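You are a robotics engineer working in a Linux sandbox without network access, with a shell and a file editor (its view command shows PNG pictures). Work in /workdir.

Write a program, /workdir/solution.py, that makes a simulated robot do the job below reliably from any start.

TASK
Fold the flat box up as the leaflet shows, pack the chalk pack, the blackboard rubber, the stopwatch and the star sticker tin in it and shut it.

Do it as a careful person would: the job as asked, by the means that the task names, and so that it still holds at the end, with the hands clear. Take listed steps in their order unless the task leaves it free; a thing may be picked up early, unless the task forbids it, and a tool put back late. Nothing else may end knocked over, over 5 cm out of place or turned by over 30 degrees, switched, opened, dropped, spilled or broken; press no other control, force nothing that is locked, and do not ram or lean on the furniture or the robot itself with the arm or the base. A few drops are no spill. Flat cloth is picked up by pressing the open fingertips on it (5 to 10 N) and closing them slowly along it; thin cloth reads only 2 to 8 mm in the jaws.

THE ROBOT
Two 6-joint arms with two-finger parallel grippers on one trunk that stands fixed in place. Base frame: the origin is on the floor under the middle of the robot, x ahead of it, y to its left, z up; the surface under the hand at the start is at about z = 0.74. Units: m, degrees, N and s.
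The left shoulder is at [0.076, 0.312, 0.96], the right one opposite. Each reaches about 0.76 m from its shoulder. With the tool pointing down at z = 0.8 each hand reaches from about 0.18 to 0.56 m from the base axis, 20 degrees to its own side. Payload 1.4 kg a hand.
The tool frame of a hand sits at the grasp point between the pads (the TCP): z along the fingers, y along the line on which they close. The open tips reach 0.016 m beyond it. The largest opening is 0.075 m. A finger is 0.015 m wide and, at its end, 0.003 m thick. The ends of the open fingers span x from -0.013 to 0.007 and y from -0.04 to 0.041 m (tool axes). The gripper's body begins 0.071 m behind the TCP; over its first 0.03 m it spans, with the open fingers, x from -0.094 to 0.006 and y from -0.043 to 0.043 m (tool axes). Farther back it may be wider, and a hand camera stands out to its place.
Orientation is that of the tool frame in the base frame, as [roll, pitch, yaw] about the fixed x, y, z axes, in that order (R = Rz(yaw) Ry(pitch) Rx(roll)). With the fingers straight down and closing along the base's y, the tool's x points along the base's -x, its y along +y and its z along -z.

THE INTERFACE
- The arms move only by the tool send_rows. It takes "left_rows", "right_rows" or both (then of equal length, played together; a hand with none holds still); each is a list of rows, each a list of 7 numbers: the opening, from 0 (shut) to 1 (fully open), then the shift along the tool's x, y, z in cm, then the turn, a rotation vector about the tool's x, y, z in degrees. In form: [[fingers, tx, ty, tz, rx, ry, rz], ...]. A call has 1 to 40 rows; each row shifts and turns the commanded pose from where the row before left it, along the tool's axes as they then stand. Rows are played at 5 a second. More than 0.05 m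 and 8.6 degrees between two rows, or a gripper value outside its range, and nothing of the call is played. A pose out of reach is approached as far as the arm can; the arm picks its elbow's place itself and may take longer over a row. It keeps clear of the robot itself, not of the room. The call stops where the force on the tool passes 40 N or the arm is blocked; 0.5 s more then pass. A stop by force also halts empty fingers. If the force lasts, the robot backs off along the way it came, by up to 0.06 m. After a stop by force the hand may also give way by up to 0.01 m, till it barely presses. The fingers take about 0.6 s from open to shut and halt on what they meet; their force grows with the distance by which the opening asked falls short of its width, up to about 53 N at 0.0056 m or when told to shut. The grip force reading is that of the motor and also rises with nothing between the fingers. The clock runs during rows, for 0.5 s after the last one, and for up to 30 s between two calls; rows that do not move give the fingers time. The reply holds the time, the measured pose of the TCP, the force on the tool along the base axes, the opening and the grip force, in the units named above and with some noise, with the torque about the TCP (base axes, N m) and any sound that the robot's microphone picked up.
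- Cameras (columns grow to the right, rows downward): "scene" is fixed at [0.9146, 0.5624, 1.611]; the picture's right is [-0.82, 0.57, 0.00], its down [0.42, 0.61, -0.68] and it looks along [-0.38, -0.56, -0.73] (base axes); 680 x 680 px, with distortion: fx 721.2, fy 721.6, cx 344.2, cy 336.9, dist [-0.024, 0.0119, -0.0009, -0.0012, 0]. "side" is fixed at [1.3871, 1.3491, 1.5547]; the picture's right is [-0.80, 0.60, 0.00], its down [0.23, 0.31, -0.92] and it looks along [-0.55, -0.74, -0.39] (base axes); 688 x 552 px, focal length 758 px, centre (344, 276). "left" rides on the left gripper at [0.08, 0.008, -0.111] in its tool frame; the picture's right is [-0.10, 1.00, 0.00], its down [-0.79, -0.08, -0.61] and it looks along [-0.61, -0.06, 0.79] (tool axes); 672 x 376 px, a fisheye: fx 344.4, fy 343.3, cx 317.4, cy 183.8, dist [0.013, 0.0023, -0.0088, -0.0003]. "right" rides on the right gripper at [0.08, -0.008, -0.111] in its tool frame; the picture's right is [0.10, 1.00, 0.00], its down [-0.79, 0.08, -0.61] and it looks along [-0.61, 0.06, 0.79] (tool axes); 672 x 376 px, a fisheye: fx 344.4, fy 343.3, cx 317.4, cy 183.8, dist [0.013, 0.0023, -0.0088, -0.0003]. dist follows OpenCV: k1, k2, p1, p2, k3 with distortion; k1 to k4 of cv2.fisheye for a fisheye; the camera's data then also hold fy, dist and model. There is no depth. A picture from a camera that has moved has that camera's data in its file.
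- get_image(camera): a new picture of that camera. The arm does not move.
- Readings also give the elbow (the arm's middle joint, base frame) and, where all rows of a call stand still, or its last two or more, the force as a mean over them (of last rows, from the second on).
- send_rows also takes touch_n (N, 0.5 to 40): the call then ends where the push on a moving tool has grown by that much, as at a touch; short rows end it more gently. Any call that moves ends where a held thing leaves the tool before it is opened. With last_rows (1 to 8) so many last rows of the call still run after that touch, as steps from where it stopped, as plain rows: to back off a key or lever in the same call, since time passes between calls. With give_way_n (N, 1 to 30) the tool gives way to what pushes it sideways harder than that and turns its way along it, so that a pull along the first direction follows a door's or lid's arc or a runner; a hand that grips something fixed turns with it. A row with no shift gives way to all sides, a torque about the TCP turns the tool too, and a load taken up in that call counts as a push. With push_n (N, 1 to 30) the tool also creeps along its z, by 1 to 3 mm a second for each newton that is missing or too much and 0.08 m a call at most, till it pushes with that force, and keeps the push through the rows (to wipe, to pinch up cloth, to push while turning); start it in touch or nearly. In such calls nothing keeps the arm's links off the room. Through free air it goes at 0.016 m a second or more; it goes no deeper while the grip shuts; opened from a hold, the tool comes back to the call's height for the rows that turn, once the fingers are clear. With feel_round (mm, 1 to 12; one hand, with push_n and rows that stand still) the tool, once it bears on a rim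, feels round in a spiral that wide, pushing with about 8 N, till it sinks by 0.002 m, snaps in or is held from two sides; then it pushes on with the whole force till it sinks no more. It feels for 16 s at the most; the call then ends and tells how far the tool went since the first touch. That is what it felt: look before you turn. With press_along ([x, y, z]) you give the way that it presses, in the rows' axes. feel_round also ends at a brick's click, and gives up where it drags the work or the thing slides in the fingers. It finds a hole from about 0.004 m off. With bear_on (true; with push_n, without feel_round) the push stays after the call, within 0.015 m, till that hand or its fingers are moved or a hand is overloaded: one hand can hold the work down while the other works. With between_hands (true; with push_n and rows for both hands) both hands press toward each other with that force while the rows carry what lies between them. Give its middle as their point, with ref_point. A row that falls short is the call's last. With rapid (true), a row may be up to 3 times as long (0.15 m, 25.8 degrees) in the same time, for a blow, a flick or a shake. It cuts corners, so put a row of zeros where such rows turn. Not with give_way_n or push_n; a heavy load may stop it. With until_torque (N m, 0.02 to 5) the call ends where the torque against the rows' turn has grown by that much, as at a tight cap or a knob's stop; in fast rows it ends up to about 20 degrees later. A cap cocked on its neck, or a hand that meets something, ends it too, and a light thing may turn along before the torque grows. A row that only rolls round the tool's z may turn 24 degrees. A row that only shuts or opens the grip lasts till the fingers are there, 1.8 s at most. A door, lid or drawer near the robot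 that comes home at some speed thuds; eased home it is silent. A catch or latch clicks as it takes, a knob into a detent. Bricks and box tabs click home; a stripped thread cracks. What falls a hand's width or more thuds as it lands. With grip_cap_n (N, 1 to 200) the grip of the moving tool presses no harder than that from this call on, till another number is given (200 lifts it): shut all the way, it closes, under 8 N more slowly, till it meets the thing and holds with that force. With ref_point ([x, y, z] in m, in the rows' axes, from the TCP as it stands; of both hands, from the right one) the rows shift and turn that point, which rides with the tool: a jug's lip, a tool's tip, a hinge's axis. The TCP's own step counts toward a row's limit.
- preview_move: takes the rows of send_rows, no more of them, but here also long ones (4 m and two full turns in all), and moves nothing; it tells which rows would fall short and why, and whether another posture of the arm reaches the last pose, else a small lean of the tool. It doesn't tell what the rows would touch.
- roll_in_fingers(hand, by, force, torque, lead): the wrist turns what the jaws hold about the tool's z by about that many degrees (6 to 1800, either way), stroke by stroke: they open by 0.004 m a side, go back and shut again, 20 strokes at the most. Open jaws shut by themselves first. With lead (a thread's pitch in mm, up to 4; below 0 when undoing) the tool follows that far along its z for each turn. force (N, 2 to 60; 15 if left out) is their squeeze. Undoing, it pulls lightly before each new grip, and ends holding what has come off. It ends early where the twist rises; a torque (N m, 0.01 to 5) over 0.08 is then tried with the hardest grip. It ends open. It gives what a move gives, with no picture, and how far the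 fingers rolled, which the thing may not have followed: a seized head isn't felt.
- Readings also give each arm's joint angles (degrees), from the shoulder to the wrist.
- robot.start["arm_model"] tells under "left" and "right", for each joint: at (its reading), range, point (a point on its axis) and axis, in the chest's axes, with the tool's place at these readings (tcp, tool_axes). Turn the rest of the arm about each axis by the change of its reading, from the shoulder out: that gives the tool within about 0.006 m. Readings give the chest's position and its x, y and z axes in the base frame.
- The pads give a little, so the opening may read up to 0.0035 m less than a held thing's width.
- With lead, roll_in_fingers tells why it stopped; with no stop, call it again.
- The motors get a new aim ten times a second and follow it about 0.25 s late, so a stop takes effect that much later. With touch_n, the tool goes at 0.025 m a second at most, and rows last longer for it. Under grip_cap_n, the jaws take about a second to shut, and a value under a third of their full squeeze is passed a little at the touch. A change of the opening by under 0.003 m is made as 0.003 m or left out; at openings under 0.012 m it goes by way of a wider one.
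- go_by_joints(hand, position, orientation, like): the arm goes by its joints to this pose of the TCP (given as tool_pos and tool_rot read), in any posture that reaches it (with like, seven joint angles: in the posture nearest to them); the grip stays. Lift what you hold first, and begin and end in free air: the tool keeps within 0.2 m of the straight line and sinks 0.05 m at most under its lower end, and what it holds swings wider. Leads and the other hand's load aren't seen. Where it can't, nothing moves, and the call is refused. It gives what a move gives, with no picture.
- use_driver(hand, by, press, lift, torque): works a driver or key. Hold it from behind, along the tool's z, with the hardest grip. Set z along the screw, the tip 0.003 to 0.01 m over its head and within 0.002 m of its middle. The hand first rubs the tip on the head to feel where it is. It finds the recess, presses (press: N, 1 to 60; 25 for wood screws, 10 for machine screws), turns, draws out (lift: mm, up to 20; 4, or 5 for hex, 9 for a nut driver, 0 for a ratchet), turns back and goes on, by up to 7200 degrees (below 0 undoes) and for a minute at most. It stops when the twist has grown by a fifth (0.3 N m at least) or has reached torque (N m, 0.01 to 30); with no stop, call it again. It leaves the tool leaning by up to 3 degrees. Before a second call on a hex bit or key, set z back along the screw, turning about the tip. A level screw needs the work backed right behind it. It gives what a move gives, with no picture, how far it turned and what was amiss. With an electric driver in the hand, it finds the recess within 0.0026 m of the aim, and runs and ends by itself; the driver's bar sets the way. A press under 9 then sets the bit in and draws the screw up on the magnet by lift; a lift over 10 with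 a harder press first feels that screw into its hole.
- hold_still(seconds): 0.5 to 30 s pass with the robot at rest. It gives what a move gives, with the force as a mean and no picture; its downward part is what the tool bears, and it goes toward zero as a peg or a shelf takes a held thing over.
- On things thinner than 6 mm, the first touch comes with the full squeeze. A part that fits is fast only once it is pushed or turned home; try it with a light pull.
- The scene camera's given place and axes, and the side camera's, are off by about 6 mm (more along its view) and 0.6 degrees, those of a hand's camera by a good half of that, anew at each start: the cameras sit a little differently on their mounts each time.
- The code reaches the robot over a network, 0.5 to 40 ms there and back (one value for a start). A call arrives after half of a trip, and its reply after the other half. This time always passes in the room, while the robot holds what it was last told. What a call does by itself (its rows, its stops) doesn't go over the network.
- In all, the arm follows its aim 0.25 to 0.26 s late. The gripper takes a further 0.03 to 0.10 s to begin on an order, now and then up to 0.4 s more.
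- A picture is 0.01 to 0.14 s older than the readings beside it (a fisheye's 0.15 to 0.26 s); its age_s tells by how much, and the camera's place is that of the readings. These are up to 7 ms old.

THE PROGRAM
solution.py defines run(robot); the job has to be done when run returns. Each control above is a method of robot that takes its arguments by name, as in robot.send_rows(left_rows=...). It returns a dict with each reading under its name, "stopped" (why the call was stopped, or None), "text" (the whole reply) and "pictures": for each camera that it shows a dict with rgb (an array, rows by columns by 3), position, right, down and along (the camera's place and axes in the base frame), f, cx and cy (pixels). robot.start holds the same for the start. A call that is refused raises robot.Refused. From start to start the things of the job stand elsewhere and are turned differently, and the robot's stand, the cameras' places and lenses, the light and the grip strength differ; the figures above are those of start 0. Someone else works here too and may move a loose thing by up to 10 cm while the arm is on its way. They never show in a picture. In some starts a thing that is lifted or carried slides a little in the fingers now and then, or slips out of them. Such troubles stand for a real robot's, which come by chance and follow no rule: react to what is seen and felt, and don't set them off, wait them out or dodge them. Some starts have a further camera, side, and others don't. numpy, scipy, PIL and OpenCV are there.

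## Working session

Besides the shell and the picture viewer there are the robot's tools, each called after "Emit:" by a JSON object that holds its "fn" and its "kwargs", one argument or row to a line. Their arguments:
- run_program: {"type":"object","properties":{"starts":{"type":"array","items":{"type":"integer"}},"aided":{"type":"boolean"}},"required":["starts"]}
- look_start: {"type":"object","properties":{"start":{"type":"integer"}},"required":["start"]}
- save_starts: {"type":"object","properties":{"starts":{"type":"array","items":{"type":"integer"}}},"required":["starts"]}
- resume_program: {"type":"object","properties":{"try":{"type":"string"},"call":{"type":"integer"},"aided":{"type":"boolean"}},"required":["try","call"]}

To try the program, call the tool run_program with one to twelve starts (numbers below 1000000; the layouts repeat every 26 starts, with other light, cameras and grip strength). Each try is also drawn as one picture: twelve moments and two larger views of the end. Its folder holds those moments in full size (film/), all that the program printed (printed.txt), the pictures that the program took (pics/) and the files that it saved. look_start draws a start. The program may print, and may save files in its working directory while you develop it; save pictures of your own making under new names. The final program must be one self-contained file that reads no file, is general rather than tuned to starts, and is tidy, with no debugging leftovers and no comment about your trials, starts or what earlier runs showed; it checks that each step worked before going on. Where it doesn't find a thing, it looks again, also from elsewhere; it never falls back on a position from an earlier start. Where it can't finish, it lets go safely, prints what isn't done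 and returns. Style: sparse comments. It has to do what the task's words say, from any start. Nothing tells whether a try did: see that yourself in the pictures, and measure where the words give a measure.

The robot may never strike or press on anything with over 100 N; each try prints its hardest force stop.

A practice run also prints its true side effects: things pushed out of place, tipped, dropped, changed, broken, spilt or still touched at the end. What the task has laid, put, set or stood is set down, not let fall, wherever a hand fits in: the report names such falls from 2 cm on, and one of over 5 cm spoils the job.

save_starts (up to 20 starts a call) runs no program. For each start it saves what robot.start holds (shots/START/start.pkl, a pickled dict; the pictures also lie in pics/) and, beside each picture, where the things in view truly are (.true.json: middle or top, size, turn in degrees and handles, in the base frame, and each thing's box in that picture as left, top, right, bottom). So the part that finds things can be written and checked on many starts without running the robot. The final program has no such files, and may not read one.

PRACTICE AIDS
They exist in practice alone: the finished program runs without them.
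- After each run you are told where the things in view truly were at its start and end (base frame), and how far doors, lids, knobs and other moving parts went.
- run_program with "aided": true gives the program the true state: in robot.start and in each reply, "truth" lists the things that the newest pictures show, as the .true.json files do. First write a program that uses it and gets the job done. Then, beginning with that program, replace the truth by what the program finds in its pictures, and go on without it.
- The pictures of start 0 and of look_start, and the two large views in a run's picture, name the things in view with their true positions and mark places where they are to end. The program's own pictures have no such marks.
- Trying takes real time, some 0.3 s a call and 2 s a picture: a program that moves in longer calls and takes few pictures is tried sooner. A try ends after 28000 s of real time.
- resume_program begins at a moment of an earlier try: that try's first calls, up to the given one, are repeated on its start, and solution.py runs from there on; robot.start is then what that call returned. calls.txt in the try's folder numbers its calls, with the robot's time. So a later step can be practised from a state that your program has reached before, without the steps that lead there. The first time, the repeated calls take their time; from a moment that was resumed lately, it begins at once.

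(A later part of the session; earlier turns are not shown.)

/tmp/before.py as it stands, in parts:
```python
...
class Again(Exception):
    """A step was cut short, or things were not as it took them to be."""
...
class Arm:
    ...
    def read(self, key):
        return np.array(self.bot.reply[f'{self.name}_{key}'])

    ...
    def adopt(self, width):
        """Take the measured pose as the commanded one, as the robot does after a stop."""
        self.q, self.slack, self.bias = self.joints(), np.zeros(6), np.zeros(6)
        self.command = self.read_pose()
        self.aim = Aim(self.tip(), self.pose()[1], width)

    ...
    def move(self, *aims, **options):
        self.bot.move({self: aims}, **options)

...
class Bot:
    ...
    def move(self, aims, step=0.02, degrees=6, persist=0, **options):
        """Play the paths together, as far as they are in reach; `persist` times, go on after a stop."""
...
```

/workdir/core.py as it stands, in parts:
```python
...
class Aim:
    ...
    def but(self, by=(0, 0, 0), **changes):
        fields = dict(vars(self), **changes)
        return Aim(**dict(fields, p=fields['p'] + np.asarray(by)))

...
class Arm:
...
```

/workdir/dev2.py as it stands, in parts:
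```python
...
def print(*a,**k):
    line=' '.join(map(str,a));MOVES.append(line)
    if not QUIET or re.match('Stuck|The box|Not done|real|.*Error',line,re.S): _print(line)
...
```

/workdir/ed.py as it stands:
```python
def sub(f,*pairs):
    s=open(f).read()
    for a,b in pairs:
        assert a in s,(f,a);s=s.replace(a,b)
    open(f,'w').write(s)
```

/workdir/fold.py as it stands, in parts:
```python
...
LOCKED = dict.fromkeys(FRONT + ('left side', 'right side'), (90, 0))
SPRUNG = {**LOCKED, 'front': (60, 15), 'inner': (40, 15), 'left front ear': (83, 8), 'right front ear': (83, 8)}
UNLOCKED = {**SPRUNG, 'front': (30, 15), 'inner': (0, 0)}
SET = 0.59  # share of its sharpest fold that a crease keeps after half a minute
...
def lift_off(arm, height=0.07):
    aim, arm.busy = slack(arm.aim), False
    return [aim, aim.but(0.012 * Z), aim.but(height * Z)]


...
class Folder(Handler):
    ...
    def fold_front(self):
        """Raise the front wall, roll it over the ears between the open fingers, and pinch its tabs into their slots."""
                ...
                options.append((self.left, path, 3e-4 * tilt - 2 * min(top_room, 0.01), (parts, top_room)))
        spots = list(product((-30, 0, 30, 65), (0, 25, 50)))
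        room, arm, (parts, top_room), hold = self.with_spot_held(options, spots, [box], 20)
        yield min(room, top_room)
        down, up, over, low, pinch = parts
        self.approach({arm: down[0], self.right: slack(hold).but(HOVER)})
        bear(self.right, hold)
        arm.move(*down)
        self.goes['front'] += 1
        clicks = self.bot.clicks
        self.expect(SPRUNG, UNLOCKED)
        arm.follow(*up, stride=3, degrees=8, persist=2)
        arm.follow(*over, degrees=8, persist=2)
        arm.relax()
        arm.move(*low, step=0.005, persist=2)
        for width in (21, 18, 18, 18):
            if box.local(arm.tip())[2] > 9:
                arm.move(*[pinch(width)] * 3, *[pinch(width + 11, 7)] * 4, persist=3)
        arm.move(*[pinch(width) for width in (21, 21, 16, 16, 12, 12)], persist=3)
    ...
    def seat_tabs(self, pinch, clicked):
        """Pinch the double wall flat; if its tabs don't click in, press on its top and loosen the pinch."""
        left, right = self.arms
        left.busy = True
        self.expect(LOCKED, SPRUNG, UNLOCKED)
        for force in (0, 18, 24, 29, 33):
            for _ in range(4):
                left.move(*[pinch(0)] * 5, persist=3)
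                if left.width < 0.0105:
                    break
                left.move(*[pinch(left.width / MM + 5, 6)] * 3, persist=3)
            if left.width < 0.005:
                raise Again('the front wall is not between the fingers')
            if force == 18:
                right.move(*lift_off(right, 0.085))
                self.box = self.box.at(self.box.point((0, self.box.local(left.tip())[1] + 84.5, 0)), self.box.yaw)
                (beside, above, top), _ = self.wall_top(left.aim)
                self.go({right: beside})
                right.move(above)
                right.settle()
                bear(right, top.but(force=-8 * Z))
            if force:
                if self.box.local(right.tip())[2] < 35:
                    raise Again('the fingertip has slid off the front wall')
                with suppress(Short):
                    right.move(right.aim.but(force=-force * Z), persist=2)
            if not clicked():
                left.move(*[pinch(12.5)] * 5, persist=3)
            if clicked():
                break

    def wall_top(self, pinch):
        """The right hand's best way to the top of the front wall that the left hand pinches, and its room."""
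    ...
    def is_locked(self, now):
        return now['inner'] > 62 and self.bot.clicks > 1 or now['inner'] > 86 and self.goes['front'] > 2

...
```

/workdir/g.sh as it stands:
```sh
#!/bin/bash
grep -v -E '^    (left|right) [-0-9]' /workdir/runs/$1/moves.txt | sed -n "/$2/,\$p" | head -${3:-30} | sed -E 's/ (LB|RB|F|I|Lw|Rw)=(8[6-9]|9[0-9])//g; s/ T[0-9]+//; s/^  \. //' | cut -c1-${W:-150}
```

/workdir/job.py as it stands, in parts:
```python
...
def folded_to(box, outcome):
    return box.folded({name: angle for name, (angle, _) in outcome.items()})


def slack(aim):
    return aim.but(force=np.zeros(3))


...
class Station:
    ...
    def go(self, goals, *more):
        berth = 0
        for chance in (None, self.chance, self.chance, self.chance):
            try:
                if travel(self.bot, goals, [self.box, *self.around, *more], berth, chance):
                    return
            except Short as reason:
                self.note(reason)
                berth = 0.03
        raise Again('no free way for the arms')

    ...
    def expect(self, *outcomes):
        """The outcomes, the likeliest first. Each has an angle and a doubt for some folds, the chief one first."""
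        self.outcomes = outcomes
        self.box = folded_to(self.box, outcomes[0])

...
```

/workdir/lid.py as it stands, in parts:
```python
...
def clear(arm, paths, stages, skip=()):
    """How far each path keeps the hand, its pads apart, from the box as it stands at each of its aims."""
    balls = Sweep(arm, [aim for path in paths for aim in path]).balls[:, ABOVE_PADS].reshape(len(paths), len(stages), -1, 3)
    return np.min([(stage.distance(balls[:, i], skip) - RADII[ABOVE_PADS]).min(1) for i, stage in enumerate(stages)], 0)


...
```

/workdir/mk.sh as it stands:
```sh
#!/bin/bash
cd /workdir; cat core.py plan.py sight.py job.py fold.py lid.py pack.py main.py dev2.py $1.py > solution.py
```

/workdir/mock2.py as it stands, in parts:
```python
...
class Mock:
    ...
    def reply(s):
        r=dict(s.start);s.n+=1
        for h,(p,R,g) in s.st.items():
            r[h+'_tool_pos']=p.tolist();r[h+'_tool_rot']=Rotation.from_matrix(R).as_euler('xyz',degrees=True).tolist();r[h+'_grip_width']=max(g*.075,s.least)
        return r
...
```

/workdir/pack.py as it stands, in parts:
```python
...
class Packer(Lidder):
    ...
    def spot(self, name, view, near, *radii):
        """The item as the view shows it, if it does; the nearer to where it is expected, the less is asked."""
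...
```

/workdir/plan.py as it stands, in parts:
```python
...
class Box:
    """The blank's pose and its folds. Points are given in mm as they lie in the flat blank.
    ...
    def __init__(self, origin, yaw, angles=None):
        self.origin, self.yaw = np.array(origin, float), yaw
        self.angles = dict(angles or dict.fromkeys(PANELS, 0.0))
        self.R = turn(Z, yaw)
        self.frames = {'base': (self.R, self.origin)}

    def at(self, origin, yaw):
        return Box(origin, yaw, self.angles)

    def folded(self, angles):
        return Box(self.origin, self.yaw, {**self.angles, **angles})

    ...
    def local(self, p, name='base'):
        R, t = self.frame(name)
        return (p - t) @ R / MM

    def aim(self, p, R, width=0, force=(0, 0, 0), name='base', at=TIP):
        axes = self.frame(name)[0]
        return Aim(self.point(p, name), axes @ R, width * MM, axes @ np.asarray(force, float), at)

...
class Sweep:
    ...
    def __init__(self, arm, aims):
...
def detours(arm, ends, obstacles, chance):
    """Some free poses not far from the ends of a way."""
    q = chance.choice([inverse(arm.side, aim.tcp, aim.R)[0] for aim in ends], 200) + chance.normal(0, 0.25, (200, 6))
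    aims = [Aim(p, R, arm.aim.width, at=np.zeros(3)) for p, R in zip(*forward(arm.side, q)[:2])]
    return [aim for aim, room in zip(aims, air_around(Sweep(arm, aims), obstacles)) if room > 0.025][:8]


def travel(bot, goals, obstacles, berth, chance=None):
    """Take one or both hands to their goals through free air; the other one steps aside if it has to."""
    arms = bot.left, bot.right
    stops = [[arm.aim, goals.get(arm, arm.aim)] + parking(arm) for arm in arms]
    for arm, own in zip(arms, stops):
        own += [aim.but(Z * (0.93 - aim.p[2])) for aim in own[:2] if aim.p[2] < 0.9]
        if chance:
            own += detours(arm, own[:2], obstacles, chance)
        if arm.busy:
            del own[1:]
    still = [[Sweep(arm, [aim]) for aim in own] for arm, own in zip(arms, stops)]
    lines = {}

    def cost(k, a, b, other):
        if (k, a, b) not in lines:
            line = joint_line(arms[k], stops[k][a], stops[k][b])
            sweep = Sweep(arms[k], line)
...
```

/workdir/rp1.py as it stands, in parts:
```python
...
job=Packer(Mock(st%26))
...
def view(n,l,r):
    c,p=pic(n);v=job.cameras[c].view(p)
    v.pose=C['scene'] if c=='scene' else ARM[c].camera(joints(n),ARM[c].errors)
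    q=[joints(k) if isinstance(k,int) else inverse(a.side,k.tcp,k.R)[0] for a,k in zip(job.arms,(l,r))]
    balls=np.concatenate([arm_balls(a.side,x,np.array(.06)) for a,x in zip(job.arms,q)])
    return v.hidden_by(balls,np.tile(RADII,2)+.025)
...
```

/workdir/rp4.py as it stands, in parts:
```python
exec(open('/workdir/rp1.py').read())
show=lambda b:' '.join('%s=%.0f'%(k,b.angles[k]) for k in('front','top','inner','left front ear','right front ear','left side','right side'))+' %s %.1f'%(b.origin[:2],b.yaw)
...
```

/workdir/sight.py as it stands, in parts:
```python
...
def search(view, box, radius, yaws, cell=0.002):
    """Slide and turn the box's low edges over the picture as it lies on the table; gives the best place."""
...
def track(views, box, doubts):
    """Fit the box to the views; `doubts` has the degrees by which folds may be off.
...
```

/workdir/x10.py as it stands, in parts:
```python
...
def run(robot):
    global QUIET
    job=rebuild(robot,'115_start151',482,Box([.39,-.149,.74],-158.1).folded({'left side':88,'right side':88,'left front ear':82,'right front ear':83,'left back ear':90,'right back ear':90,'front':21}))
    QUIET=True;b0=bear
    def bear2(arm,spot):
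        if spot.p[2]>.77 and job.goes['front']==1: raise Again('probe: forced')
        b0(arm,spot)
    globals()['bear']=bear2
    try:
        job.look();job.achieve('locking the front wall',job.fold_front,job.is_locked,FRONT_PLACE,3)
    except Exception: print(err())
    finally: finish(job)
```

Emit:
{"fn": "resume_program", "kwargs": {
  "try": "115_start151",
  "call": 482,
  "aided": true
}}

```text
start 151: the program ran to its end; ended at 900 s after 104 calls; force stops 0; side effects: none; picture: runs/116_start151/film.png
truly, at the start (base frame, m): flat box middle [0.382, -0.114, 0.741], turned -128.0 degrees; chalk pack middle [0.654, 0.284, 0.754], turned -44.0 degrees; flat box inside top [0.383, -0.115, 0.743], turned -128.0 degrees; blackboard rubber middle [0.587, 0.219, 0.754], turned -51.0 degrees; stopwatch middle [0.732, 0.202, 0.753], turned -37.0 degrees; star sticker tin middle [0.661, 0.138, 0.753], turned -62.0 degrees; flat box front wall middle [0.294, -0.046, 0.741], turned to -0.0 degrees (shut 90.0, open 0.0); flat box wall top middle [0.272, -0.029, 0.741], turned to -0.0 degrees (shut 90.0, open 0.0); flat box inner wall middle [0.25, -0.013, 0.741], turned to -0.0 degrees (shut 90.0, open 0.0); flat box right front ear middle [0.216, -0.145, 0.741], turned to -0.0 degrees (shut 90.0, open 0.0); flat box right side middle [0.305, -0.214, 0.741], turned to 0.0 degrees (shut 90.0, open 0.0); flat box left front ear middle [0.37, 0.054, 0.741], turned to -0.0 degrees (shut 90.0, open 0.0); flat box left side middle [0.459, -0.014, 0.741], turned to 0.0 degrees (shut 90.0, open 0.0); flat box back wall middle [0.47, -0.182, 0.741], turned to -0.0 degrees (shut 90.0, open 0.0); flat box right back ear middle [0.393,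 -0.282, 0.741], turned to 0.0 degrees (shut 90.0, open 0.0); flat box left back ear middle [0.547, -0.082, 0.741], turned to 0.0 degrees (shut 90.0, open 0.0)
truly, at the end (base frame, m): flat box middle [0.404, -0.133, 0.741], turned -156.0 degrees; chalk pack middle [0.654, 0.284, 0.754], turned -44.0 degrees; flat box inside top [0.405, -0.134, 0.743], turned -156.0 degrees; blackboard rubber middle [0.587, 0.219, 0.754], turned -51.0 degrees; stopwatch middle [0.732, 0.202, 0.753], turned -37.0 degrees; star sticker tin middle [0.661, 0.138, 0.753], turned -62.0 degrees; flat box left front ear middle [0.437, -0.027, 0.766], turned to 89.6 degrees (shut 90.0, open 0.0); flat box wall top middle [0.371, -0.056, 0.791], turned to 79.4 degrees (shut 90.0, open 0.0); flat box inner wall middle [0.372, -0.06, 0.768], turned to 99.6 degrees (shut 90.0, open 0.0); flat box front wall middle [0.369, -0.053, 0.766], turned to 89.5 degrees (shut 90.0, open 0.0); flat box left side middle [0.497, -0.092, 0.766], turned to 90.2 degrees (shut 90.0, open 0.0); flat box right front ear middle [0.305, -0.086, 0.766], turned to 89.6 degrees (shut 90.0, open 0.0); flat box left back ear middle [0.505, -0.179, 0.766], turned to 90.0 degrees (shut 90.0, open 0.0); flat box right side middle [0.311, -0.174, 0.766], turned to 90.2 degrees (shut 90.0, open 0.0); flat box right lid wing middle [0.387, -0.381, 0.743], turned to 0.1 degrees (shut 90.0, open 0.0); flat box back wall middle [0.449, -0.235, 0.742], turned to 1.4 degrees (shut 90.0, open 0.0)
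truly, parts that move: flat box front wall turns from 90 (shut) to 0 (open) degrees: -0 at the start, -2.2 to 90.6 on the way, 89.5 at the end; flat box wall top turns from 90 (shut) to 0 (open) degrees: -0 at the start, -0.1 to 98.5 on the way, 79.4 at the end; flat box inner wall turns from 90 (shut) to 0 (open) degrees: -0 at the start, -0 to 109.2 on the way, 99.6 at the end; flat box right front ear turns from 90 (shut) to 0 (open) degrees: -0 at the start, -33.6 to 140.2 on the way, 89.6 at the end; flat box right side turns from 90 (shut) to 0 (open) degrees: 0 at the start, 0 to 147.9 on the way, 90.2 at the end; flat box left front ear turns from 90 (shut) to 0 (open) degrees: -0 at the start, -76.1 to 139.8 on the way, 89.6 at the end; flat box left side turns from 90 (shut) to 0 (open) degrees: 0 at the start, 0 to 160 on the way, 90.2 at the end; flat box back wall turns from 90 (shut) to 0 (open) degrees: -0 at the start, -0 to 16.4 on the way, 1.4 at the end
real s 1000 cpu 27  fw:c
```

```bash
cd /workdir; W=175 ./g.sh 116_start151 'look' 75 | sed -E 's/\|r \([0-9]+,-?[0-9]+,-?[0-9]\) F\([^)]*\) w0//'
```

```text
  look v2 s0.82 (390,-148,-158) #488 t790 d(-4,9)-1
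locking the front wall at (390,-148,-158)
#490 d(-4,9)-1 |l (-42,-214,74) F(-1,0,4) w0
#492 d(-4,9)-1 |r (34,1,76) F(2,-2,2) w0
#496 d(-4,9)-1 
#498 d(-4,9)-1 
#500 d(-4,9)-1 |l (-38,-209,11) F(-1,0,3) w0 
#502 d(-4,9)-1 F=31 I=1 |l (-42,-175,36)e(-2,2,6) F(0,-3,-2) w0 
#504 d(-4,9)-1 F=44 I=4 |l (-42,-156,56)e(-2,6,4) F(-2,0,-2) w16 
#506 d(-4,9)-1 F=53 I=5 |l (-40,-142,70) F(0,-3,-2) w38 
#508 d(-4,9)-1 Rs=86 RF=86 F=64 I=6 |l (-40,-123,79) F(2,-6,0) w62 
#510 d(-4,9)-1 Rs=86 F=78 I=6 |l (-40,-102,85) F(2,-7,1) w62 
#512 d(-4,9)-1 Rs=86 F=85 I=6 |l (-40,-92,86) F(-1,-3,-2) w62 
#514 d(-4,9)-1 Rs=86 I=10 |l (-39,-76,89) F(2,-8,-1) w62 
#516 d(-4,9)-1 Rs=86 I=17 |l (-38,-67,84) F(2,-9,3) w62 
#518 d(-4,9)-1 Rs=86 I=27 |l (-38,-56,73) F(4,-9,5) w62 
#520 d(-4,9)-1 Rs=86 |l (-38,-51,59) F(1,-6,5) w57 
#522 d(-4,9)-1 I=47 |l (-39,-51,45)e(1,-5,-5) F(3,-7,5) w46 
#524 d(-4,9)-1 I=49 |l (-39,-49,43)e(1,-1,5) F(5,-10,4) w43 
#526 d(-4,9)-1 I=53 |l (-39,-53,39)e(1,1,12) F(4,-13,5) w36 
#528 d(-4,9)-1 I=56 |l (-40,-56,37)e(0,2,15) F(4,-10,7) w32 
#530 d(-4,9)-1 I=60 |l (-40,-55,33)e(0,5,27) F(2,-8,8) w31 
#532 d(-4,9)-1 I=80 |l (-41,-92,0)e(-1,-3,-6) F(-2,1,7) w32 
#534 d(-4,9)-1 |l (-42,-89,1)e(-2,-1,-5) F(1,-1,0) w10  STOP 6 (left hand): the held thing left the tool; 
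#536 d(-4,9)-1 |l (-40,-90,2) F(2,-6,0) w12 
#538 d(-4,9)-1 |l (-41,-83,2) F(-3,6,1) w8 
#540 d(-4,9)-1 |l (-40,-90,0)e(0,-2,-6) F(2,-8,1) w12 
#542 d(-4,9)-1 |l (-41,-83,1)e(-1,0,-5) F(-3,6,1) w8 
#544 d(-4,9)-1 |l (-41,-83,1) F(-2,6,1) w8 |r (33,0,85) F(0,1,-2) w0
#546 d(-4,8)-1 |l (-40,-85,1) F(-2,5,0) w8 |r (70,104,202) F(-4,0,-1) w0
#548 d(-4,8)-1 |l (-41,-85,1) F(-3,7,1) w8 |r (121,-34,122) F(-2,-3,0) w0
#550 d(-4,8)-1 |l (-41,-85,1) F(-2,6,0) w8 |r (114,-84,103) F(2,4,0) w0
#552 d(-4,8)-1 |l (-40,-85,1) F(-2,7,0) w8 |r (86,-82,71) F(3,1,1) w0
    probe: forced
#554 d(-4,8)-1 |l (-40,-85,1) F(-3,5,1) w8 |r (104,-89,108) F(-1,2,-2) w13
#556 d(-4,8)-1 |l (-40,-85,1) F(-2,5,0) w8 |r (106,-90,126) F(1,1,-1) w75
#558 d(-4,9)-1 |l (-41,-85,44) F(0,-1,-2) w21
#560 d(-4,9)-1 |l (-42,-82,112) F(5,-11,-4) w74
  look v3 s0.69 (389,-151,-158) #565 t858 d(-5,8)-1 Ls=89/90 Rs=90/90 LF=90/90 RF=90/90/90/90
#567 d(-5,8)-1 |l (-166,-557,204) F(-6,1,2) w74
#569 d(-5,8)-1 |r (152,238,206) F(3,-3,-3) w75
#571 d(-5,8)-1 |l (-76,-83,89) F(4,-12,-2) w36
#575 d(-5,8)-1 |l (-74,-85,23) F(2,-5,1) w36
#577 d(-6,7)-1 |l (-73,-86,20)e(2,-3,-4) F(2,-3,1) w9 heard: click, click
#579 d(0,9)-1 |l (-70,-84,18)e(5,-1,-6) F(1,1,6) w8
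#581 d(0,9)-1 |l (-75,-84,76) F(1,-3,-3) w30
  look v3 s0.76 (398,-124,-156) #586 t900 d(-2,11)-0/90
real s 1000 cpu 27  fw:c
```

```bash
cd /workdir; export OMP_NUM_THREADS=1 OPENBLAS_NUM_THREADS=1; cat > rp5.py <<'E'
exec(open('/workdir/rp1.py').read())
import copy,time
b0=Box([.39,-.149,.74],-158.1).folded({'left side':88,'right side':88,'left front ear':82,'right front ear':83,'left back ear':90,'right back ear':90,'front':21})
Packer.confirm=lambda *a:None;job.bot.robot.least=.008
class Done(Exception): pass
g0=Packer.go;res=[]
def go(s,goals,*m):
    if not s.left.busy: return g0(s,goals,*m)
    obs=[s.box,*s.around];mv=Arm.move;legs=[];Arm.move=lambda a,*p,**k:legs.append(len(p));aim=s.right.aim;out=[]
    for k in range(9):
        legs.clear();ok=travel(s.bot,goals,obs,0,np.random.default_rng(k) if k else None);s.right.aim=aim;out.append(len(legs) if ok else '-')
    Arm.move=mv;print(s.box.origin[:2],s.box.yaw,'hold',s.box.local(aim.p).round(),'cam',round(np.degrees(np.arctan2(*(s.box.R.T@aim.R[:,0])[1::-1]))),'->',round(np.degrees(np.arctan2(*(s.box.R.T@goals[s.right].R[:,0])[1::-1]))),*out);raise Done
Packer.go=go
rng=np.random.default_rng(1)
for i in range(8):
    job.bot.robot.__init__(st%26);job.bot.reply=job.bot.robot.reply()
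    for a in job.arms: a.adopt(a.width);a.busy=False
    job.box=b0.at(b0.origin+[*rng.normal(0,.004*(i>0)*(1+2*(i>3)),2),0],b0.yaw+(rng.normal(0,1) if i<4 else rng.uniform(0,20)))
    try:
        for room in job.fold_front(): pass
    except Done: pass
    except Again as e: print('Again',e)
E
python rp5.py 115_start151
python - <<'E'
from ed import sub
sub('plan.py',("""        own += [aim.but(Z * (0.93 - aim.p[2])) for aim in own[:2] if aim.p[2] < 0.9]
        if chance:
            own += detours(arm, own[:2], obstacles, chance)
""","""        own += [aim.but(Z * (0.93 - aim.p[2])) for aim in own[:2] if aim.p[2] < 0.9]
        if chance:
            own += [aim.but(-0.07 * aim.R[:, 2]) for aim in own[:2]] + detours(arm, own[:2], obstacles, chance)
"""))
E
echo; python rp5.py 115_start151
```

```text
[ 0.388 -0.145] -157.7695629238166 hold [46.  7. 74.] cam -53 -> 74 - 3 2 - 3 4 3 - 4
[ 0.383 -0.141] -157.65362542763597 hold [46.  7. 74.] cam -53 -> 60 - 2 2 - 3 2 2 - 4
[ 0.386 -0.142] -157.73542760381392 hold [46.  7. 74.] cam -53 -> 76 - 3 2 2 3 4 2 - 3
[ 0.389 -0.145] -157.55328701338755 hold [46.  7. 74.] cam -53 -> 74 - 3 2 - 3 4 3 - 4
[ 0.379 -0.147] -152.0361034141671 hold [46. 29. 75.] cam -29 -> 47 - 3 2 - 3 - 2 - -
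[ 0.395 -0.144] -150.0377402710574 hold [73.  6. 76.] cam -29 -> 60 - 3 2 - 3 3 3 - 2
[ 0.378 -0.148] -143.09270654739893 hold [45. 26. 75.] cam -38 -> -90 2 2 2 2 2 3 2 2 2
[ 0.384 -0.13 ] -138.48525600397522 hold [43.  4. 74.] cam -42 -> -88 2 2 2 2 2 2 2 2 2

[ 0.388 -0.145] -157.7695629238166 hold [46.  7. 74.] cam -53 -> 74 - 3 2 - 3 4 3 - 4
[ 0.383 -0.141] -157.65362542763597 hold [46.  7. 74.] cam -53 -> 60 - 3 2 - 3 2 2 - 4
[ 0.386 -0.142] -157.73542760381392 hold [46.  7. 74.] cam -53 -> 76 - 3 2 3 3 4 2 3 2
[ 0.389 -0.145] -157.55328701338755 hold [46.  7. 74.] cam -53 -> 74 - 3 2 - 3 4 3 - 4
[ 0.379 -0.147] -152.0361034141671 hold [46. 29. 75.] cam -29 -> 47 - 3 3 3 3 3 2 3 3
[ 0.395 -0.144] -150.0377402710574 hold [73.  6. 76.] cam -29 -> 60 - 3 3 3 3 3 3 3 3
[ 0.378 -0.148] -143.09270654739893 hold [45. 26. 75.] cam -38 -> -90 2 2 2 2 2 2 2 2 2
[ 0.384 -0.13 ] -138.48525600397522 hold [43.  4. 74.] cam -42 -> -88 2 2 2 2 2 2 2 2 2
```

```bash
cd /workdir; export OMP_NUM_THREADS=1 OPENBLAS_NUM_THREADS=1; python - <<'E'
from ed import sub
sub('job.py',("for chance in (None, self.chance, self.chance, self.chance):","for chance in [None] + 8 * [self.chance]:"))
sub('x10.py',("""    QUIET=True;b0=bear
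    def bear2(arm,spot):
        if spot.p[2]>.77 and job.goes['front']==1: raise Again('probe: forced')
        b0(arm,spot)
    globals()['bear']=bear2
""","""    QUIET=True;s0=job.seat_tabs
    def seat(*a):
        if job.goes['front']==1:
            job.left.move(job.left.aim.but(width=.07),persist=2);job.left.move(slack(job.left.aim).but(.03*Z),persist=2);job.left.move(job.left.aim.but(job.box.R@[0,-.01,.05]),persist=2);raise Again('probe: forced')
        s0(*a)
    job.seat_tabs=seat
"""))
E
cat > rp6.py <<'E'
exec(open('/workdir/rp1.py').read())
show=lambda b:' '.join('%s=%.0f'%(k,b.angles[k]) for k in('front','inner','left front ear','right front ear'))+' %s %.1f'%(b.origin[:2],b.yaw)
SAGGED={**SPRUNG,'front':(25,15),'inner':(45,15)}
for n in(583,751,851,927,991):
    V=[view(k,n+2,n+4) for k in(n,n+2,n+4)]
    b=Box([.39,-.14,.74],-148).folded({'left side':90,'right side':90,'left front ear':83,'right front ear':83,'left back ear':90,'right back ear':90,'front':40,'inner':45})
    b=search(V[0],b,.07,range(-24,24,2))[1]
    for nm,o in zip('LSUG',(LOCKED,SPRUNG,UNLOCKED,SAGGED)):
        r=track(V,folded_to(b,o),{k:d for k,(_,d) in o.items() if d});print(n,nm,show(r[0]),'%.0f %.2f'%r[1:3],{k:round(v,1) for k,v in r[3].items() if k in('front','inner')},flush=True)
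E
(python rp6.py 115_start151 > v/rp6.txt 2>&1 &); ./mk.sh x10
```

```text
(no output)
```

Emit:
{"fn": "resume_program", "kwargs": {
  "try": "115_start151",
  "call": 482,
  "aided": true
}}

```text
start 151: the program ran to its end; ended at 790 s after 6 calls; force stops 0; side effects: none; picture: runs/117_start151/film.png
truly, at the start (base frame, m): flat box middle [0.382, -0.114, 0.741], turned -128.0 degrees; chalk pack middle [0.654, 0.284, 0.754], turned -44.0 degrees; flat box inside top [0.383, -0.115, 0.743], turned -128.0 degrees; blackboard rubber middle [0.587, 0.219, 0.754], turned -51.0 degrees; stopwatch middle [0.732, 0.202, 0.753], turned -37.0 degrees; star sticker tin middle [0.661, 0.138, 0.753], turned -62.0 degrees; flat box front wall middle [0.294, -0.046, 0.741], turned to -0.0 degrees (shut 90.0, open 0.0); flat box wall top middle [0.272, -0.029, 0.741], turned to -0.0 degrees (shut 90.0, open 0.0); flat box inner wall middle [0.25, -0.013, 0.741], turned to -0.0 degrees (shut 90.0, open 0.0); flat box right front ear middle [0.216, -0.145, 0.741], turned to -0.0 degrees (shut 90.0, open 0.0); flat box right side middle [0.305, -0.214, 0.741], turned to 0.0 degrees (shut 90.0, open 0.0); flat box left front ear middle [0.37, 0.054, 0.741], turned to -0.0 degrees (shut 90.0, open 0.0); flat box left side middle [0.459, -0.014, 0.741], turned to 0.0 degrees (shut 90.0, open 0.0); flat box back wall middle [0.47, -0.182, 0.741], turned to -0.0 degrees (shut 90.0, open 0.0); flat box right back ear middle [0.393, -0.282, 0.741], turned to 0.0 degrees (shut 90.0, open 0.0); flat box left back ear middle [0.547, -0.082, 0.741], turned to 0.0 degrees (shut 90.0, open 0.0)
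truly, at the end (base frame, m): flat box middle [0.397, -0.155, 0.741], turned -159.0 degrees; chalk pack middle [0.654, 0.284, 0.754], turned -44.0 degrees; flat box inside top [0.397, -0.156, 0.743], turned -159.0 degrees; blackboard rubber middle [0.587, 0.219, 0.754], turned -51.0 degrees; stopwatch middle [0.732, 0.202, 0.753], turned -37.0 degrees; star sticker tin middle [0.661, 0.138, 0.753], turned -62.0 degrees; flat box right side middle [0.301, -0.191, 0.766], turned to 88.5 degrees (shut 90.0, open 0.0); flat box right front ear middle [0.297, -0.1, 0.767], turned to 83.3 degrees (shut 90.0, open 0.0); flat box right back ear middle [0.357, -0.259, 0.767], turned to 89.7 degrees (shut 90.0, open 0.0); flat box front wall middle [0.357, -0.052, 0.75], turned to 21.0 degrees (shut 90.0, open 0.0); flat box wall top middle [0.348, -0.028, 0.76], turned to 0.4 degrees (shut 90.0, open 0.0); flat box inner wall middle [0.339, -0.004, 0.77], turned to 0.2 degrees (shut 90.0, open 0.0); flat box back wall middle [0.437, -0.258, 0.742], turned to 1.0 degrees (shut 90.0, open 0.0); flat box left front ear middle [0.434, -0.047, 0.767], turned to 82.8 degrees (shut 90.0, open 0.0); flat box left side middle [0.492, -0.118, 0.766], turned to 87.8 degrees (shut 90.0, open 0.0); flat box left back ear middle [0.497, -0.205, 0.767], turned to 90.0 degrees (shut 90.0, open 0.0)
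truly, parts that move: flat box front wall turns from 90 (shut) to 0 (open) degrees: -0 at the start, -0 to 21 on the way, 21 at the end; flat box wall top turns from 90 (shut) to 0 (open) degrees: -0 at the start, -0 to 0.4 on the way, 0.4 at the end; flat box inner wall turns from 90 (shut) to 0 (open) degrees: -0 at the start, -0 to 0.2 on the way, 0.2 at the end; flat box right front ear turns from 90 (shut) to 0 (open) degrees: -0 at the start, -0 to 83.3 on the way, 83.3 at the end; flat box right side turns from 90 (shut) to 0 (open) degrees: 0 at the start, 0 to 88.5 on the way, 88.5 at the end; flat box left front ear turns from 90 (shut) to 0 (open) degrees: -0 at the start, -0 to 82.8 on the way, 82.8 at the end; flat box left side turns from 90 (shut) to 0 (open) degrees: 0 at the start, 0 to 87.8 on the way, 87.8 at the end; flat box back wall turns from 90 (shut) to 0 (open) degrees: -0 at the start, -0 to 1 on the way, 1 at the end
the front wall',job.fold_front,job.is_locked,FRONT_PLACE,3)
  File "solution.py", line 2708, in look2
    d=s.outcomes[0];r=look(s,*a,**k);say('  look '+track2.last+' '+I([*s.box.origin[:2]*1000,wrap(s.box.yaw)]),show=d);STATES[s.bot.robot.n]=snapshot(s);return r
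  File "solution.py", line 2679, in snapshot
    return pickle.dumps(plain(dict(job=d,arms=[{k:v for k,v in vars(a).items() if k!='bot'} for a in job.arms],n=job.bot.robot.n)))
AttributeError: Can't get local object 'run.<locals>.seat'

real s 5 cpu 1
```

```bash
cd /workdir; cat v/rp6.txt; W=175 ./g.sh 117_start151 'probe' 75 | sed -E 's/\|r \([0-9]+,-?[0-9]+,-?[0-9]\) F\([^)]*\) w0//'; sed -n '/^def best_angle/,/^def refine/p' sight.py
```

```text
583 L front=90 inner=89 left front ear=90 right front ear=90 [ 0.388 -0.145] -158.4 122 0.70 {'front': np.float64(1.7), 'inner': np.float64(0.5)}
583 S front=52 inner=57 left front ear=80 right front ear=80 [ 0.388 -0.145] -158.4 147 0.81 {'front': np.float64(1.5), 'inner': np.float64(2.4)}
583 U front=51 inner=0 left front ear=84 right front ear=85 [ 0.387 -0.145] -158.3 128 0.72 {'front': np.float64(1.3)}
583 G front=52 inner=57 left front ear=80 right front ear=80 [ 0.388 -0.145] -158.4 147 0.81 {'front': np.float64(0.8), 'inner': np.float64(2.5)}
751 L front=89 inner=90 left front ear=90 right front ear=90 [ 0.394 -0.163] -157.3 87 0.58 {'front': np.float64(1.0), 'inner': np.float64(0.7)}
751 S front=33 inner=45 left front ear=90 right front ear=93 [ 0.401 -0.159] -159.0 117 0.70 {'front': np.float64(2.5), 'inner': np.float64(4.6)}
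751 U front=44 inner=0 left front ear=87 right front ear=94 [ 0.394 -0.164] -157.4 98 0.63 {'front': np.float64(5.3)}
751 G front=33 inner=45 left front ear=87 right front ear=90 [ 0.395 -0.163] -157.7 115 0.76 {'front': np.float64(3.2), 'inner': np.float64(0.9)}
851 L front=90 inner=90 left front ear=90 right front ear=90 [ 0.387 -0.151] -157.6 121 0.71 {'front': np.float64(0.8), 'inner': np.float64(0.7)}
851 S front=91 inner=70 left front ear=83 right front ear=85 [ 0.387 -0.151] -157.5 117 0.67 {'front': np.float64(20.0), 'inner': np.float64(21.9)}
851 U front=13 inner=0 left front ear=90 right front ear=91 [ 0.387 -0.151] -157.5 131 0.66 {'front': np.float64(1.4)}
851 G front=10 inner=82 left front ear=91 right front ear=84 [ 0.387 -0.151] -157.6 134 0.78 {'front': np.float64(5.5), 'inner': np.float64(16.0)}
927 L front=90 inner=90 left front ear=89 right front ear=90 [ 0.379 -0.098] -137.4 136 0.75 {'front': np.float64(0.8), 'inner': np.float64(0.6)}
927 S front=70 inner=21 left front ear=87 right front ear=83 [ 0.379 -0.099] -137.4 121 0.73 {'front': np.float64(7.6), 'inner': np.float64(4.7)}
927 U front=7 inner=0 left front ear=88 right front ear=83 [ 0.379 -0.099] -137.4 146 0.74 {'front': np.float64(1.1)}
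927 G front=14 inner=53 left front ear=88 right front ear=83 [ 0.379 -0.099] -137.6 157 0.83 {'front': np.float64(1.7), 'inner': np.float64(1.1)}
991 L front=89 inner=90 left front ear=89 right front ear=91 [ 0.378 -0.1  ] -137.4 132 0.76 {'front': np.float64(0.9), 'inner': np.float64(0.7)}
991 S front=65 inner=23 left front ear=87 right front ear=85 [ 0.379 -0.1  ] -137.4 120 0.75 {'front': np.float64(6.5), 'inner': np.float64(2.8)}
def best_angle(views, box, name, doubt, chosen):
    """The fold's likeliest angle, and by how much rival angles leave it in doubt."""
    kind = name.split()[-1]
    least, most = -64 if kind == 'ear' else -5, {'inner': 99, 'wing': 99, 'tuck': 109, 'back': 91, 'lid': 93}.get(kind, 124)
    angles = box.angles[name] + np.arange(-2 * doubt, 2 * doubt + 1, 1.5 if kind in ('back', 'lid') else 2.5)
    angles = np.unique(angles.clip(least, most))
    surprise = 0.4 * ((angles - box.angles[name]) / doubt) ** 2
    # What the flap hides counts less than its own edges, and its crease shows at any angle.
    weights = np.where(belongs(family(name)), 1, 0.3 * (HINGED != NAMES.index(name)))
    scores = [evidence(views, box.folded({name: angle}), chosen, weights) for angle in angles] - surprise
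    best = angles[scores.argmax()]
    return box.folded({name: best}), np.sqrt(np.average((angles - best) ** 2, weights=np.exp(1.5 * (scores - scores.max()))))


def refine(views, box, doubts, chosen):
```

```bash
cd /workdir; python - <<'E'
from ed import sub
sub('x10.py',("s0=job.seat_tabs","s0=Packer.seat_tabs"),("job.seat_tabs=seat","Packer.seat_tabs=seat"))
sub('fold.py',("""UNLOCKED = {**SPRUNG,""","""SAGGING = {**SPRUNG, 'front': (25, 15), 'inner': (50, 15)}
UNLOCKED = {**SPRUNG,"""),
("self.expect(SPRUNG, UNLOCKED)","self.expect(SPRUNG, SAGGING, UNLOCKED)"),
("self.expect(LOCKED, SPRUNG, UNLOCKED)","self.expect(LOCKED, SPRUNG, SAGGING)"),
("""            if clicked():
                break
""","""            if clicked():
                return
        self.goes['flattened'] += left.width < 0.0135
"""),
("now['inner'] > 86 and self.goes['front'] > 2","now['inner'] > 86 and self.goes['flattened'] > 1"),
("        self.goes['front'] += 1\n",""),
("right.move(*lift_off(right, 0.085))","right.move(*lift_off(right, 0.085), persist=1)"))
sub('x10.py',("if job.goes['front']==1:","job.goes['probe']+=1\n        if job.goes['probe']==1:"))
E
./mk.sh x10
```

```text
(no output)
```

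Emit:
{"fn": "resume_program", "kwargs": {
  "try": "115_start151",
  "call": 482,
  "aided": true
}}

```text
start 151: the program ran to its end; ended at 1169 s after 388 calls; force stops 1, the hardest at 40 N; side effects: none; picture: runs/118_start151/film.png
truly, at the start (base frame, m): flat box middle [0.382, -0.114, 0.741], turned -128.0 degrees; chalk pack middle [0.654, 0.284, 0.754], turned -44.0 degrees; flat box inside top [0.383, -0.115, 0.743], turned -128.0 degrees; blackboard rubber middle [0.587, 0.219, 0.754], turned -51.0 degrees; stopwatch middle [0.732, 0.202, 0.753], turned -37.0 degrees; star sticker tin middle [0.661, 0.138, 0.753], turned -62.0 degrees; flat box front wall middle [0.294, -0.046, 0.741], turned to -0.0 degrees (shut 90.0, open 0.0); flat box wall top middle [0.272, -0.029, 0.741], turned to -0.0 degrees (shut 90.0, open 0.0); flat box inner wall middle [0.25, -0.013, 0.741], turned to -0.0 degrees (shut 90.0, open 0.0); flat box right front ear middle [0.216, -0.145, 0.741], turned to -0.0 degrees (shut 90.0, open 0.0); flat box right side middle [0.305, -0.214, 0.741], turned to 0.0 degrees (shut 90.0, open 0.0); flat box left front ear middle [0.37, 0.054, 0.741], turned to -0.0 degrees (shut 90.0, open 0.0); flat box left side middle [0.459, -0.014, 0.741], turned to 0.0 degrees (shut 90.0, open 0.0); flat box back wall middle [0.47, -0.182, 0.741], turned to -0.0 degrees (shut 90.0, open 0.0); flat box right back ear middle [0.393, -0.282, 0.741], turned to 0.0 degrees (shut 90.0, open 0.0); flat box left back ear middle [0.547, -0.082, 0.741], turned to 0.0 degrees (shut 90.0, open 0.0)
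truly, at the end (base frame, m): flat box middle [0.431, -0.128, 0.741], turned -135.0 degrees; chalk pack middle [0.654, 0.284, 0.754], turned -44.0 degrees; flat box inside top [0.433, -0.129, 0.743], turned -135.0 degrees; blackboard rubber middle [0.587, 0.219, 0.754], turned -51.0 degrees; stopwatch middle [0.732, 0.202, 0.753], turned -37.0 degrees; star sticker tin middle [0.661, 0.138, 0.753], turned -62.0 degrees; flat box right back ear middle [0.437, -0.241, 0.769], turned to 89.3 degrees (shut 90.0, open 0.0); flat box right side middle [0.358, -0.202, 0.766], turned to 83.7 degrees (shut 90.0, open 0.0); flat box back wall middle [0.511, -0.206, 0.742], turned to 1.1 degrees (shut 90.0, open 0.0); flat box right lid wing middle [0.507, -0.365, 0.742], turned to 0.2 degrees (shut 90.0, open 0.0); flat box right front ear middle [0.317, -0.121, 0.769], turned to 83.4 degrees (shut 90.0, open 0.0); flat box lid middle [0.586, -0.281, 0.742], turned to -1.2 degrees (shut 90.0, open 0.0); flat box left back ear middle [0.544, -0.132, 0.768], turned to 89.6 degrees (shut 90.0, open 0.0); flat box inner wall middle [0.357, -0.055, 0.806], turned to 50.3 degrees (shut 90.0, open 0.0); flat box front wall middle [0.359, -0.056, 0.761], turned to 51.3 degrees (shut 90.0, open 0.0); flat box wall top middle [0.347, -0.045, 0.783], turned to 26.0 degrees (shut 90.0, open 0.0)
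truly, parts that move: flat box front wall turns from 90 (shut) to 0 (open) degrees: -0 at the start, -0 to 90.6 on the way, 51.3 at the end; flat box wall top turns from 90 (shut) to 0 (open) degrees: -0 at the start, -2.4 to 98.3 on the way, 26 at the end; flat box inner wall turns from 90 (shut) to 0 (open) degrees: -0 at the start, -0 to 129.5 on the way, 50.3 at the end; flat box right front ear turns from 90 (shut) to 0 (open) degrees: -0 at the start, -0 to 96.1 on the way, 83.4 at the end; flat box right side turns from 90 (shut) to 0 (open) degrees: 0 at the start, 0 to 92 on the way, 83.7 at the end; flat box left front ear turns from 90 (shut) to 0 (open) degrees: -0 at the start, -0 to 94.3 on the way, 83.5 at the end; flat box left side turns from 90 (shut) to 0 (open) degrees: 0 at the start, 0 to 90.9 on the way, 85.2 at the end; flat box back wall turns from 90 (shut) to 0 (open) degrees: -0 at the start, -0 to 2.7 on the way, 1.1 at the end
real s 598 cpu 90  fw:c!!
```

```bash
cd /workdir; W=175 ./g.sh 118_start151 '#53[0-9]' 85 | sed -E 's/\|r \([0-9]+,-?[0-9]+,-?[0-9]\) F\([^)]*\) w0//'
```

```text
#530 d(-4,9)-1 I=58 |l (-40,-54,33)e(0,6,27) F(0,-2,8) w33 
#532 d(-4,9)-1 I=76 |l (-40,-87,1) F(2,-6,5) w32 
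#534 d(-4,9)-1 |l (-42,-90,1)e(-2,-1,-5) F(0,-1,1) w12  STOP 6 (left hand): the held thing left the tool; 
#536 d(-4,9)-1 |l (-40,-89,1) F(-1,1,0) w12 
#538 d(-4,9)-1 |l (-39,-91,2)e(1,-3,-4) F(1,-4,0) w70 
#540 d(-4,9)-1 |l (-39,-90,33) F(2,-8,-2) w70 
#542 d(-4,9)-1 |l (-39,-99,79) F(1,-3,-4) w70 
    probe: forced
#544 d(-4,9)-1 |l (-39,-98,127) F(6,-12,-2) w75 
#546 d(-4,9)-1 |l (-46,-78,145) F(6,-13,-6) w75 
#548 d(-4,9)-1 |r (46,4,42) F(-3,0,-2) w13
#550 d(-4,9)-1 |r (48,4,109) F(-1,1,-2) w75
  look v3 s0.72 (390,-149,-158) #555 t844 d(-4,8)-1 Ls=90/90 Rs=90/90 LF=80/90 RF=83/90/90 I=71/89
#557 d(-4,8)-1 |l (-40,-97,112) F(-2,5,0) w70
#559 d(-4,8)-1 |r (36,3,74) F(-1,3,2) w0
#563 d(-4,8)-1 
#565 d(-4,8)-1 
#567 d(-4,8)-1 |l (-40,-122,35) F(0,1,2) w70 
#569 d(-4,8)-1 |l (-41,-91,37) F(4,-7,0) w70 
#571 d(-4,8)-1 |l (-41,-90,37) F(2,-8,2) w70 
#573 d(-4,8)-1 |l (-40,-89,38) F(0,-8,2) w70 
#575 d(-4,8)-1 F=68 I=61 |l (-37,-57,32)e(3,-12,-19) F(5,-8,6) w49 
#577 d(-4,8)-1 F=73 I=60 |l (-37,-55,30)e(3,-7,-8) F(1,-5,3) w46 
#579 d(-4,8)-1 RF=96 F=76 I=61 |l (-38,-57,28) F(3,-9,0) w46 
#581 d(-4,8)-1 RF=96 F=77 I=61 |l (-38,-59,26) F(5,-14,1) w46 
#583 d(-4,8)-1 RF=96 F=80 I=62 |l (-38,-56,23)e(2,4,17) F(-1,0,6) w46 
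#585 d(-4,8)-1 RF=96 F=81 I=62 |l (-38,-87,20)e(2,1,14) F(2,-5,10) w45 
#587 d(-4,8)-1 RF=96 F=82 I=62 |l (-38,-86,19)e(2,3,13) F(3,-7,9) w44 
#589 d(-4,8)-1 RF=96 F=84 I=63 |l (-39,-85,17)e(1,3,11) F(4,-8,9) w43 
#591 d(-4,8)-1 RF=96 F=85 I=63 T-0 |l (-39,-84,15)e(1,4,9) F(4,-7,9) w42 
#593 d(-4,8)-1 F=85 I=64 T-2 |l (-41,-77,16)e(-1,11,10) F(-2,7,5) w41 
#595 d(-4,8)-1 F=85 I=64 T-2 |l (-41,-71,16)e(-1,12,10) F(-3,8,5) w41 
#597 d(-4,8)-1 F=69 I=55 |l (-38,-104,3)e(2,-15,-3) F(-5,10,1) w47  STOP 3 (left hand): the force on the tool passed i
#599 d(-4,8)-1 F=70 I=55 |l (-38,-102,2)e(2,-13,-4) F(3,-12,5) w47 
#601 d(-4,8)-1 F=64 I=57 |l (-37,-85,1)e(3,-2,-5) F(-4,6,1) w46 
#603 d(-4,8)-1 F=66 I=48 |l (-39,-104,4)e(1,-15,-2) F(4,-14,5) w51 
#605 d(-4,8)-1 F=64 I=50 |l (-39,-86,1)e(1,-3,-5) F(-5,10,1) w44 
#607 d(-4,8)-1 F=63 I=48 |l (-38,-109,3)e(2,-21,-3) F(4,-15,5) w49 
#609 d(-4,8)-1 F=61 I=50 |l (-39,-89,2)e(1,-6,-4) F(-5,10,1) w43 
#611 d(-4,8)-1 F=61 I=49 |l (-38,-112,3)e(2,-23,-3) F(4,-16,6) w47 
#613 d(-5,9)-1 F=59 I=49 |l (-39,-98,2)e(1,-10,-4) F(-4,9,3) w41 
#615 d(-5,9)-1 F=59 I=49 |l (-39,-92,2)e(1,-9,-4) F(-2,6,1) w41 
#617 d(-5,9)-1 RF=86 F=59 I=49 |l (-39,-111,5)e(1,-22,-1) F(5,-15,6) w46 
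#619 d(-5,9)-1 F=61 I=40 |l (-39,-96,2)e(1,-12,-4) F(-5,10,3) w33 
#621 d(-5,9)-1 RF=86 F=60 I=41 |l (-38,-114,3)e(2,-25,-3) F(4,-15,6) w38 
#623 d(-5,9)-1 RF=86 F=61 I=40 |l (-40,-96,2)e(0,-12,-4) F(-5,9,3) w33 
#625 d(-5,9)-1 RF=86 F=60 I=41 |l (-39,-114,3)e(1,-25,-3) F(3,-14,7) w38 
#627 d(-5,9)-1 RF=86 F=60 I=40 |l (-40,-96,2)e(0,-13,-4) F(-5,5,3) w33 
#629 d(-5,9)-1 RF=86 F=60 I=41 |l (-39,-113,3)e(1,-25,-3) F(2,-12,5) w38 
#631 d(-4,15)-1 RF=86 F=60 I=41 |l (-40,-107,2)e(0,-19,-4) F(2,-9,6) w38 |r (36,3,86) F(0,0,-3) w0
#633 d(-4,18)-2 RF=86 F=60 I=41 |l (-40,-103,2)e(0,-18,-4) F(1,-9,6) w38 |r (71,108,203) F(1,-1,-4) w0
#635 d(-5,20)-2 RF=86 F=60 I=41 |l (-40,-102,2)e(0,-18,-4) F(1,-8,6) w38 |r (115,-82,102) F(0,1,3) w0
#637 d(-5,20)-1 RF=86 F=59 I=45 |l (-40,-102,2)e(0,-17,-4) F(1,-8,5) w38 |r (85,-82,69) F(5,1,1) w0
#639 d(-5,20)-1 RF=85 F=56 I=48 |l (-40,-103,2)e(0,-18,-4) F(-1,-9,7) w40 |r (80,-87,62)e(-2,-4,9) F(4,-2,18) w0
#641 d(-5,20)-1 RF=85 F=56 I=48 |l (-40,-102,2)e(0,-18,-4) F(1,-7,6) w39 |r (80,-89,63) F(0,1,7) w0
#643 d(-5,20)-1 RF=85 F=56 I=49 |l (-40,-103,2)e(0,-18,-4) F(1,-9,6) w40 |r (81,-89,61) F(4,3,18) w0
#645 d(-5,20)-1 RF=85 F=52 I=49 |l (-40,-92,2)e(0,-7,-4) F(-4,7,1) w39 |r (81,-92,61) F(2,2,16) w0
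#647 d(-5,20)-1 RF=85 F=52 I=49 |l (-40,-86,2)e(0,-6,-4) F(-4,5,2) w39 |r (81,-92,61) F(2,1,17) w0
#649 d(-1,23)-2 F=48 I=61 |l (-40,-103,4)e(0,-18,-2) F(4,-15,6) w46 |r (87,-90,51) F(-2,0,9) w0
#651 d(-1,23)-1 RF=86 F=44 I=62 |l (-39,-85,1)e(1,-5,-5) F(-5,9,1) w46 |r (88,-93,50) F(-1,-1,7) w0
#653 d(2,26)-3 F=46 I=62 |l (-39,-102,2)e(1,-18,-4) F(4,-15,5) w51 |r (89,-91,50) F(-2,-1,8) w0
#655 d(2,28)-2 RF=86 F=41 I=62 |l (-39,-82,1)e(1,-3,-5) F(-5,10,3) w46 |r (91,-92,48) F(-1,0,7) w0
#657 d(4,30)-3 F=42 I=63 |l (-40,-97,4)e(0,-13,-2) F(4,-12,6) w51 |r (91,-91,48) F(-1,1,8) w0
#659 d(5,32)-2 RF=86 F=37 I=63 |l (-39,-82,0)e(1,-2,-6) F(-4,8,-1) w45 |r (94,-92,46) F(-2,0,5) w0
#661 d(8,38)-3 LF=85 RF=85 F=34 I=63 |l (-37,-98,-1)e(3,-13,-7) F(2,-10,2) w50 |r (97,-91,44) F(0,-1,6) w0
#663 d(9,39)-3 LF=84 RF=84 F=32 I=63 |l (-37,-96,-1)e(3,-12,-7) F(4,-9,4) w50 |r (98,-91,43) F(-2,-2,11) w0
#665 d(8,38)-2 tilt2 F=34 I=63 |l (-39,-82,-1)e(1,3,-7) F(-5,12,0) w45 |r (99,-89,43) F(-1,-1,10) w0
#667 d(8,38)-2 tilt2 F=34 I=63 |l (-39,-76,-1)e(1,3,-7) F(-3,8,0) w45 |r (99,-90,43) F(-1,-1,11) w0
#669 d(11,45)-2 LF=86 RF=85 F=27 I=64 |l (-39,-91,3)e(1,-6,-3) F(6,-14,4) w51 |r (104,-88,39) F(-1,-1,9) w0
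#671 d(11,45)-2 tilt9 Ls=86 LF=80 RF=84 F=35 I=60 |l (-40,-74,3)e(0,6,-3) F(-4,11,2) w41 |r (104,-89,40) F(0,-1,11) w0
#673 d(12,47)-0 tilt3 Ls=86 LF=79 RF=84 F=26 I=62 |l (-36,-95,2)e(4,-10,-4) F(5,-14,5) w47 |r (109,-87,37) F(-1,-2,9) w0
#675 d(12,52)-1 tilt7 Ls=52 Rs=86 I=4 T-2 |l (-41,-50,29)e(-1,30,23) F(-1,4,6) w6 |r (132,-77,26) F(2,-1,1) w0
    the fingertip has slid off the front wall
#677 d(6,42)+2 tilt8 Ls=66 Rs=86 LF=77 RF=86 F=64 I=21 |l (-32,-62,73) F(-6,12,0) w18 |r (132,-77,26) F(1,1,2) w0
#679 d(8,38)+2 Ls=77 Rs=86 LF=77 RF=84 F=51 I=25 |l (-26,-70,119) F(-4,9,2) w74 |r (132,-77,26) F(0,0,2) w0
#681 d(8,38)+2 Ls=77 Rs=86 LF=77 RF=84 F=51 I=25 |r (140,-74,36) F(-2,-1,-2) w13
#683 d(6,37)+1 Ls=77 Rs=86 LF=77 RF=84 F=51 I=26 |r (139,-72,103) F(1,1,-3) w75
#690 d(2,5)+1 Ls=77 Rs=86 LF=77 RF=84 F=51 I=26 |l (-160,-586,201) F(-5,1,2) w74
#692 d(2,5)+1 Ls=77 Rs=86 RF=84 I=26 |r (67,76,199) F(2,-1,-1) w75
#695 d(1,7)+1 Ls=77 Rs=86 F=51 I=26 |r (-47,-147,151) F(1,1,-1) w75
#699 d(-6,7)-1 Ls=77 RF=84 |r (147,208,205) F(-1,-1,-1) w75
#701 d(-6,7)-1 LF=77 RF=84 F=51 |l (105,-163,151) F(-1,-7,-2) w74
  look v5 s0.71 (388,-178,-157) #703 t1000 d(-6,7)-1 Ls=87/77? Rs=88/86 LF=94/77 RF=83/84 F=48/51 I=28/26
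#705 d(-6,7)-1 Ls=77 |l (-189,-578,202) F(-6,0,2) w74
#707 d(-6,7)-1 Ls=77 LF=77 |r (108,-24,87) F(0,1,2) w40
```

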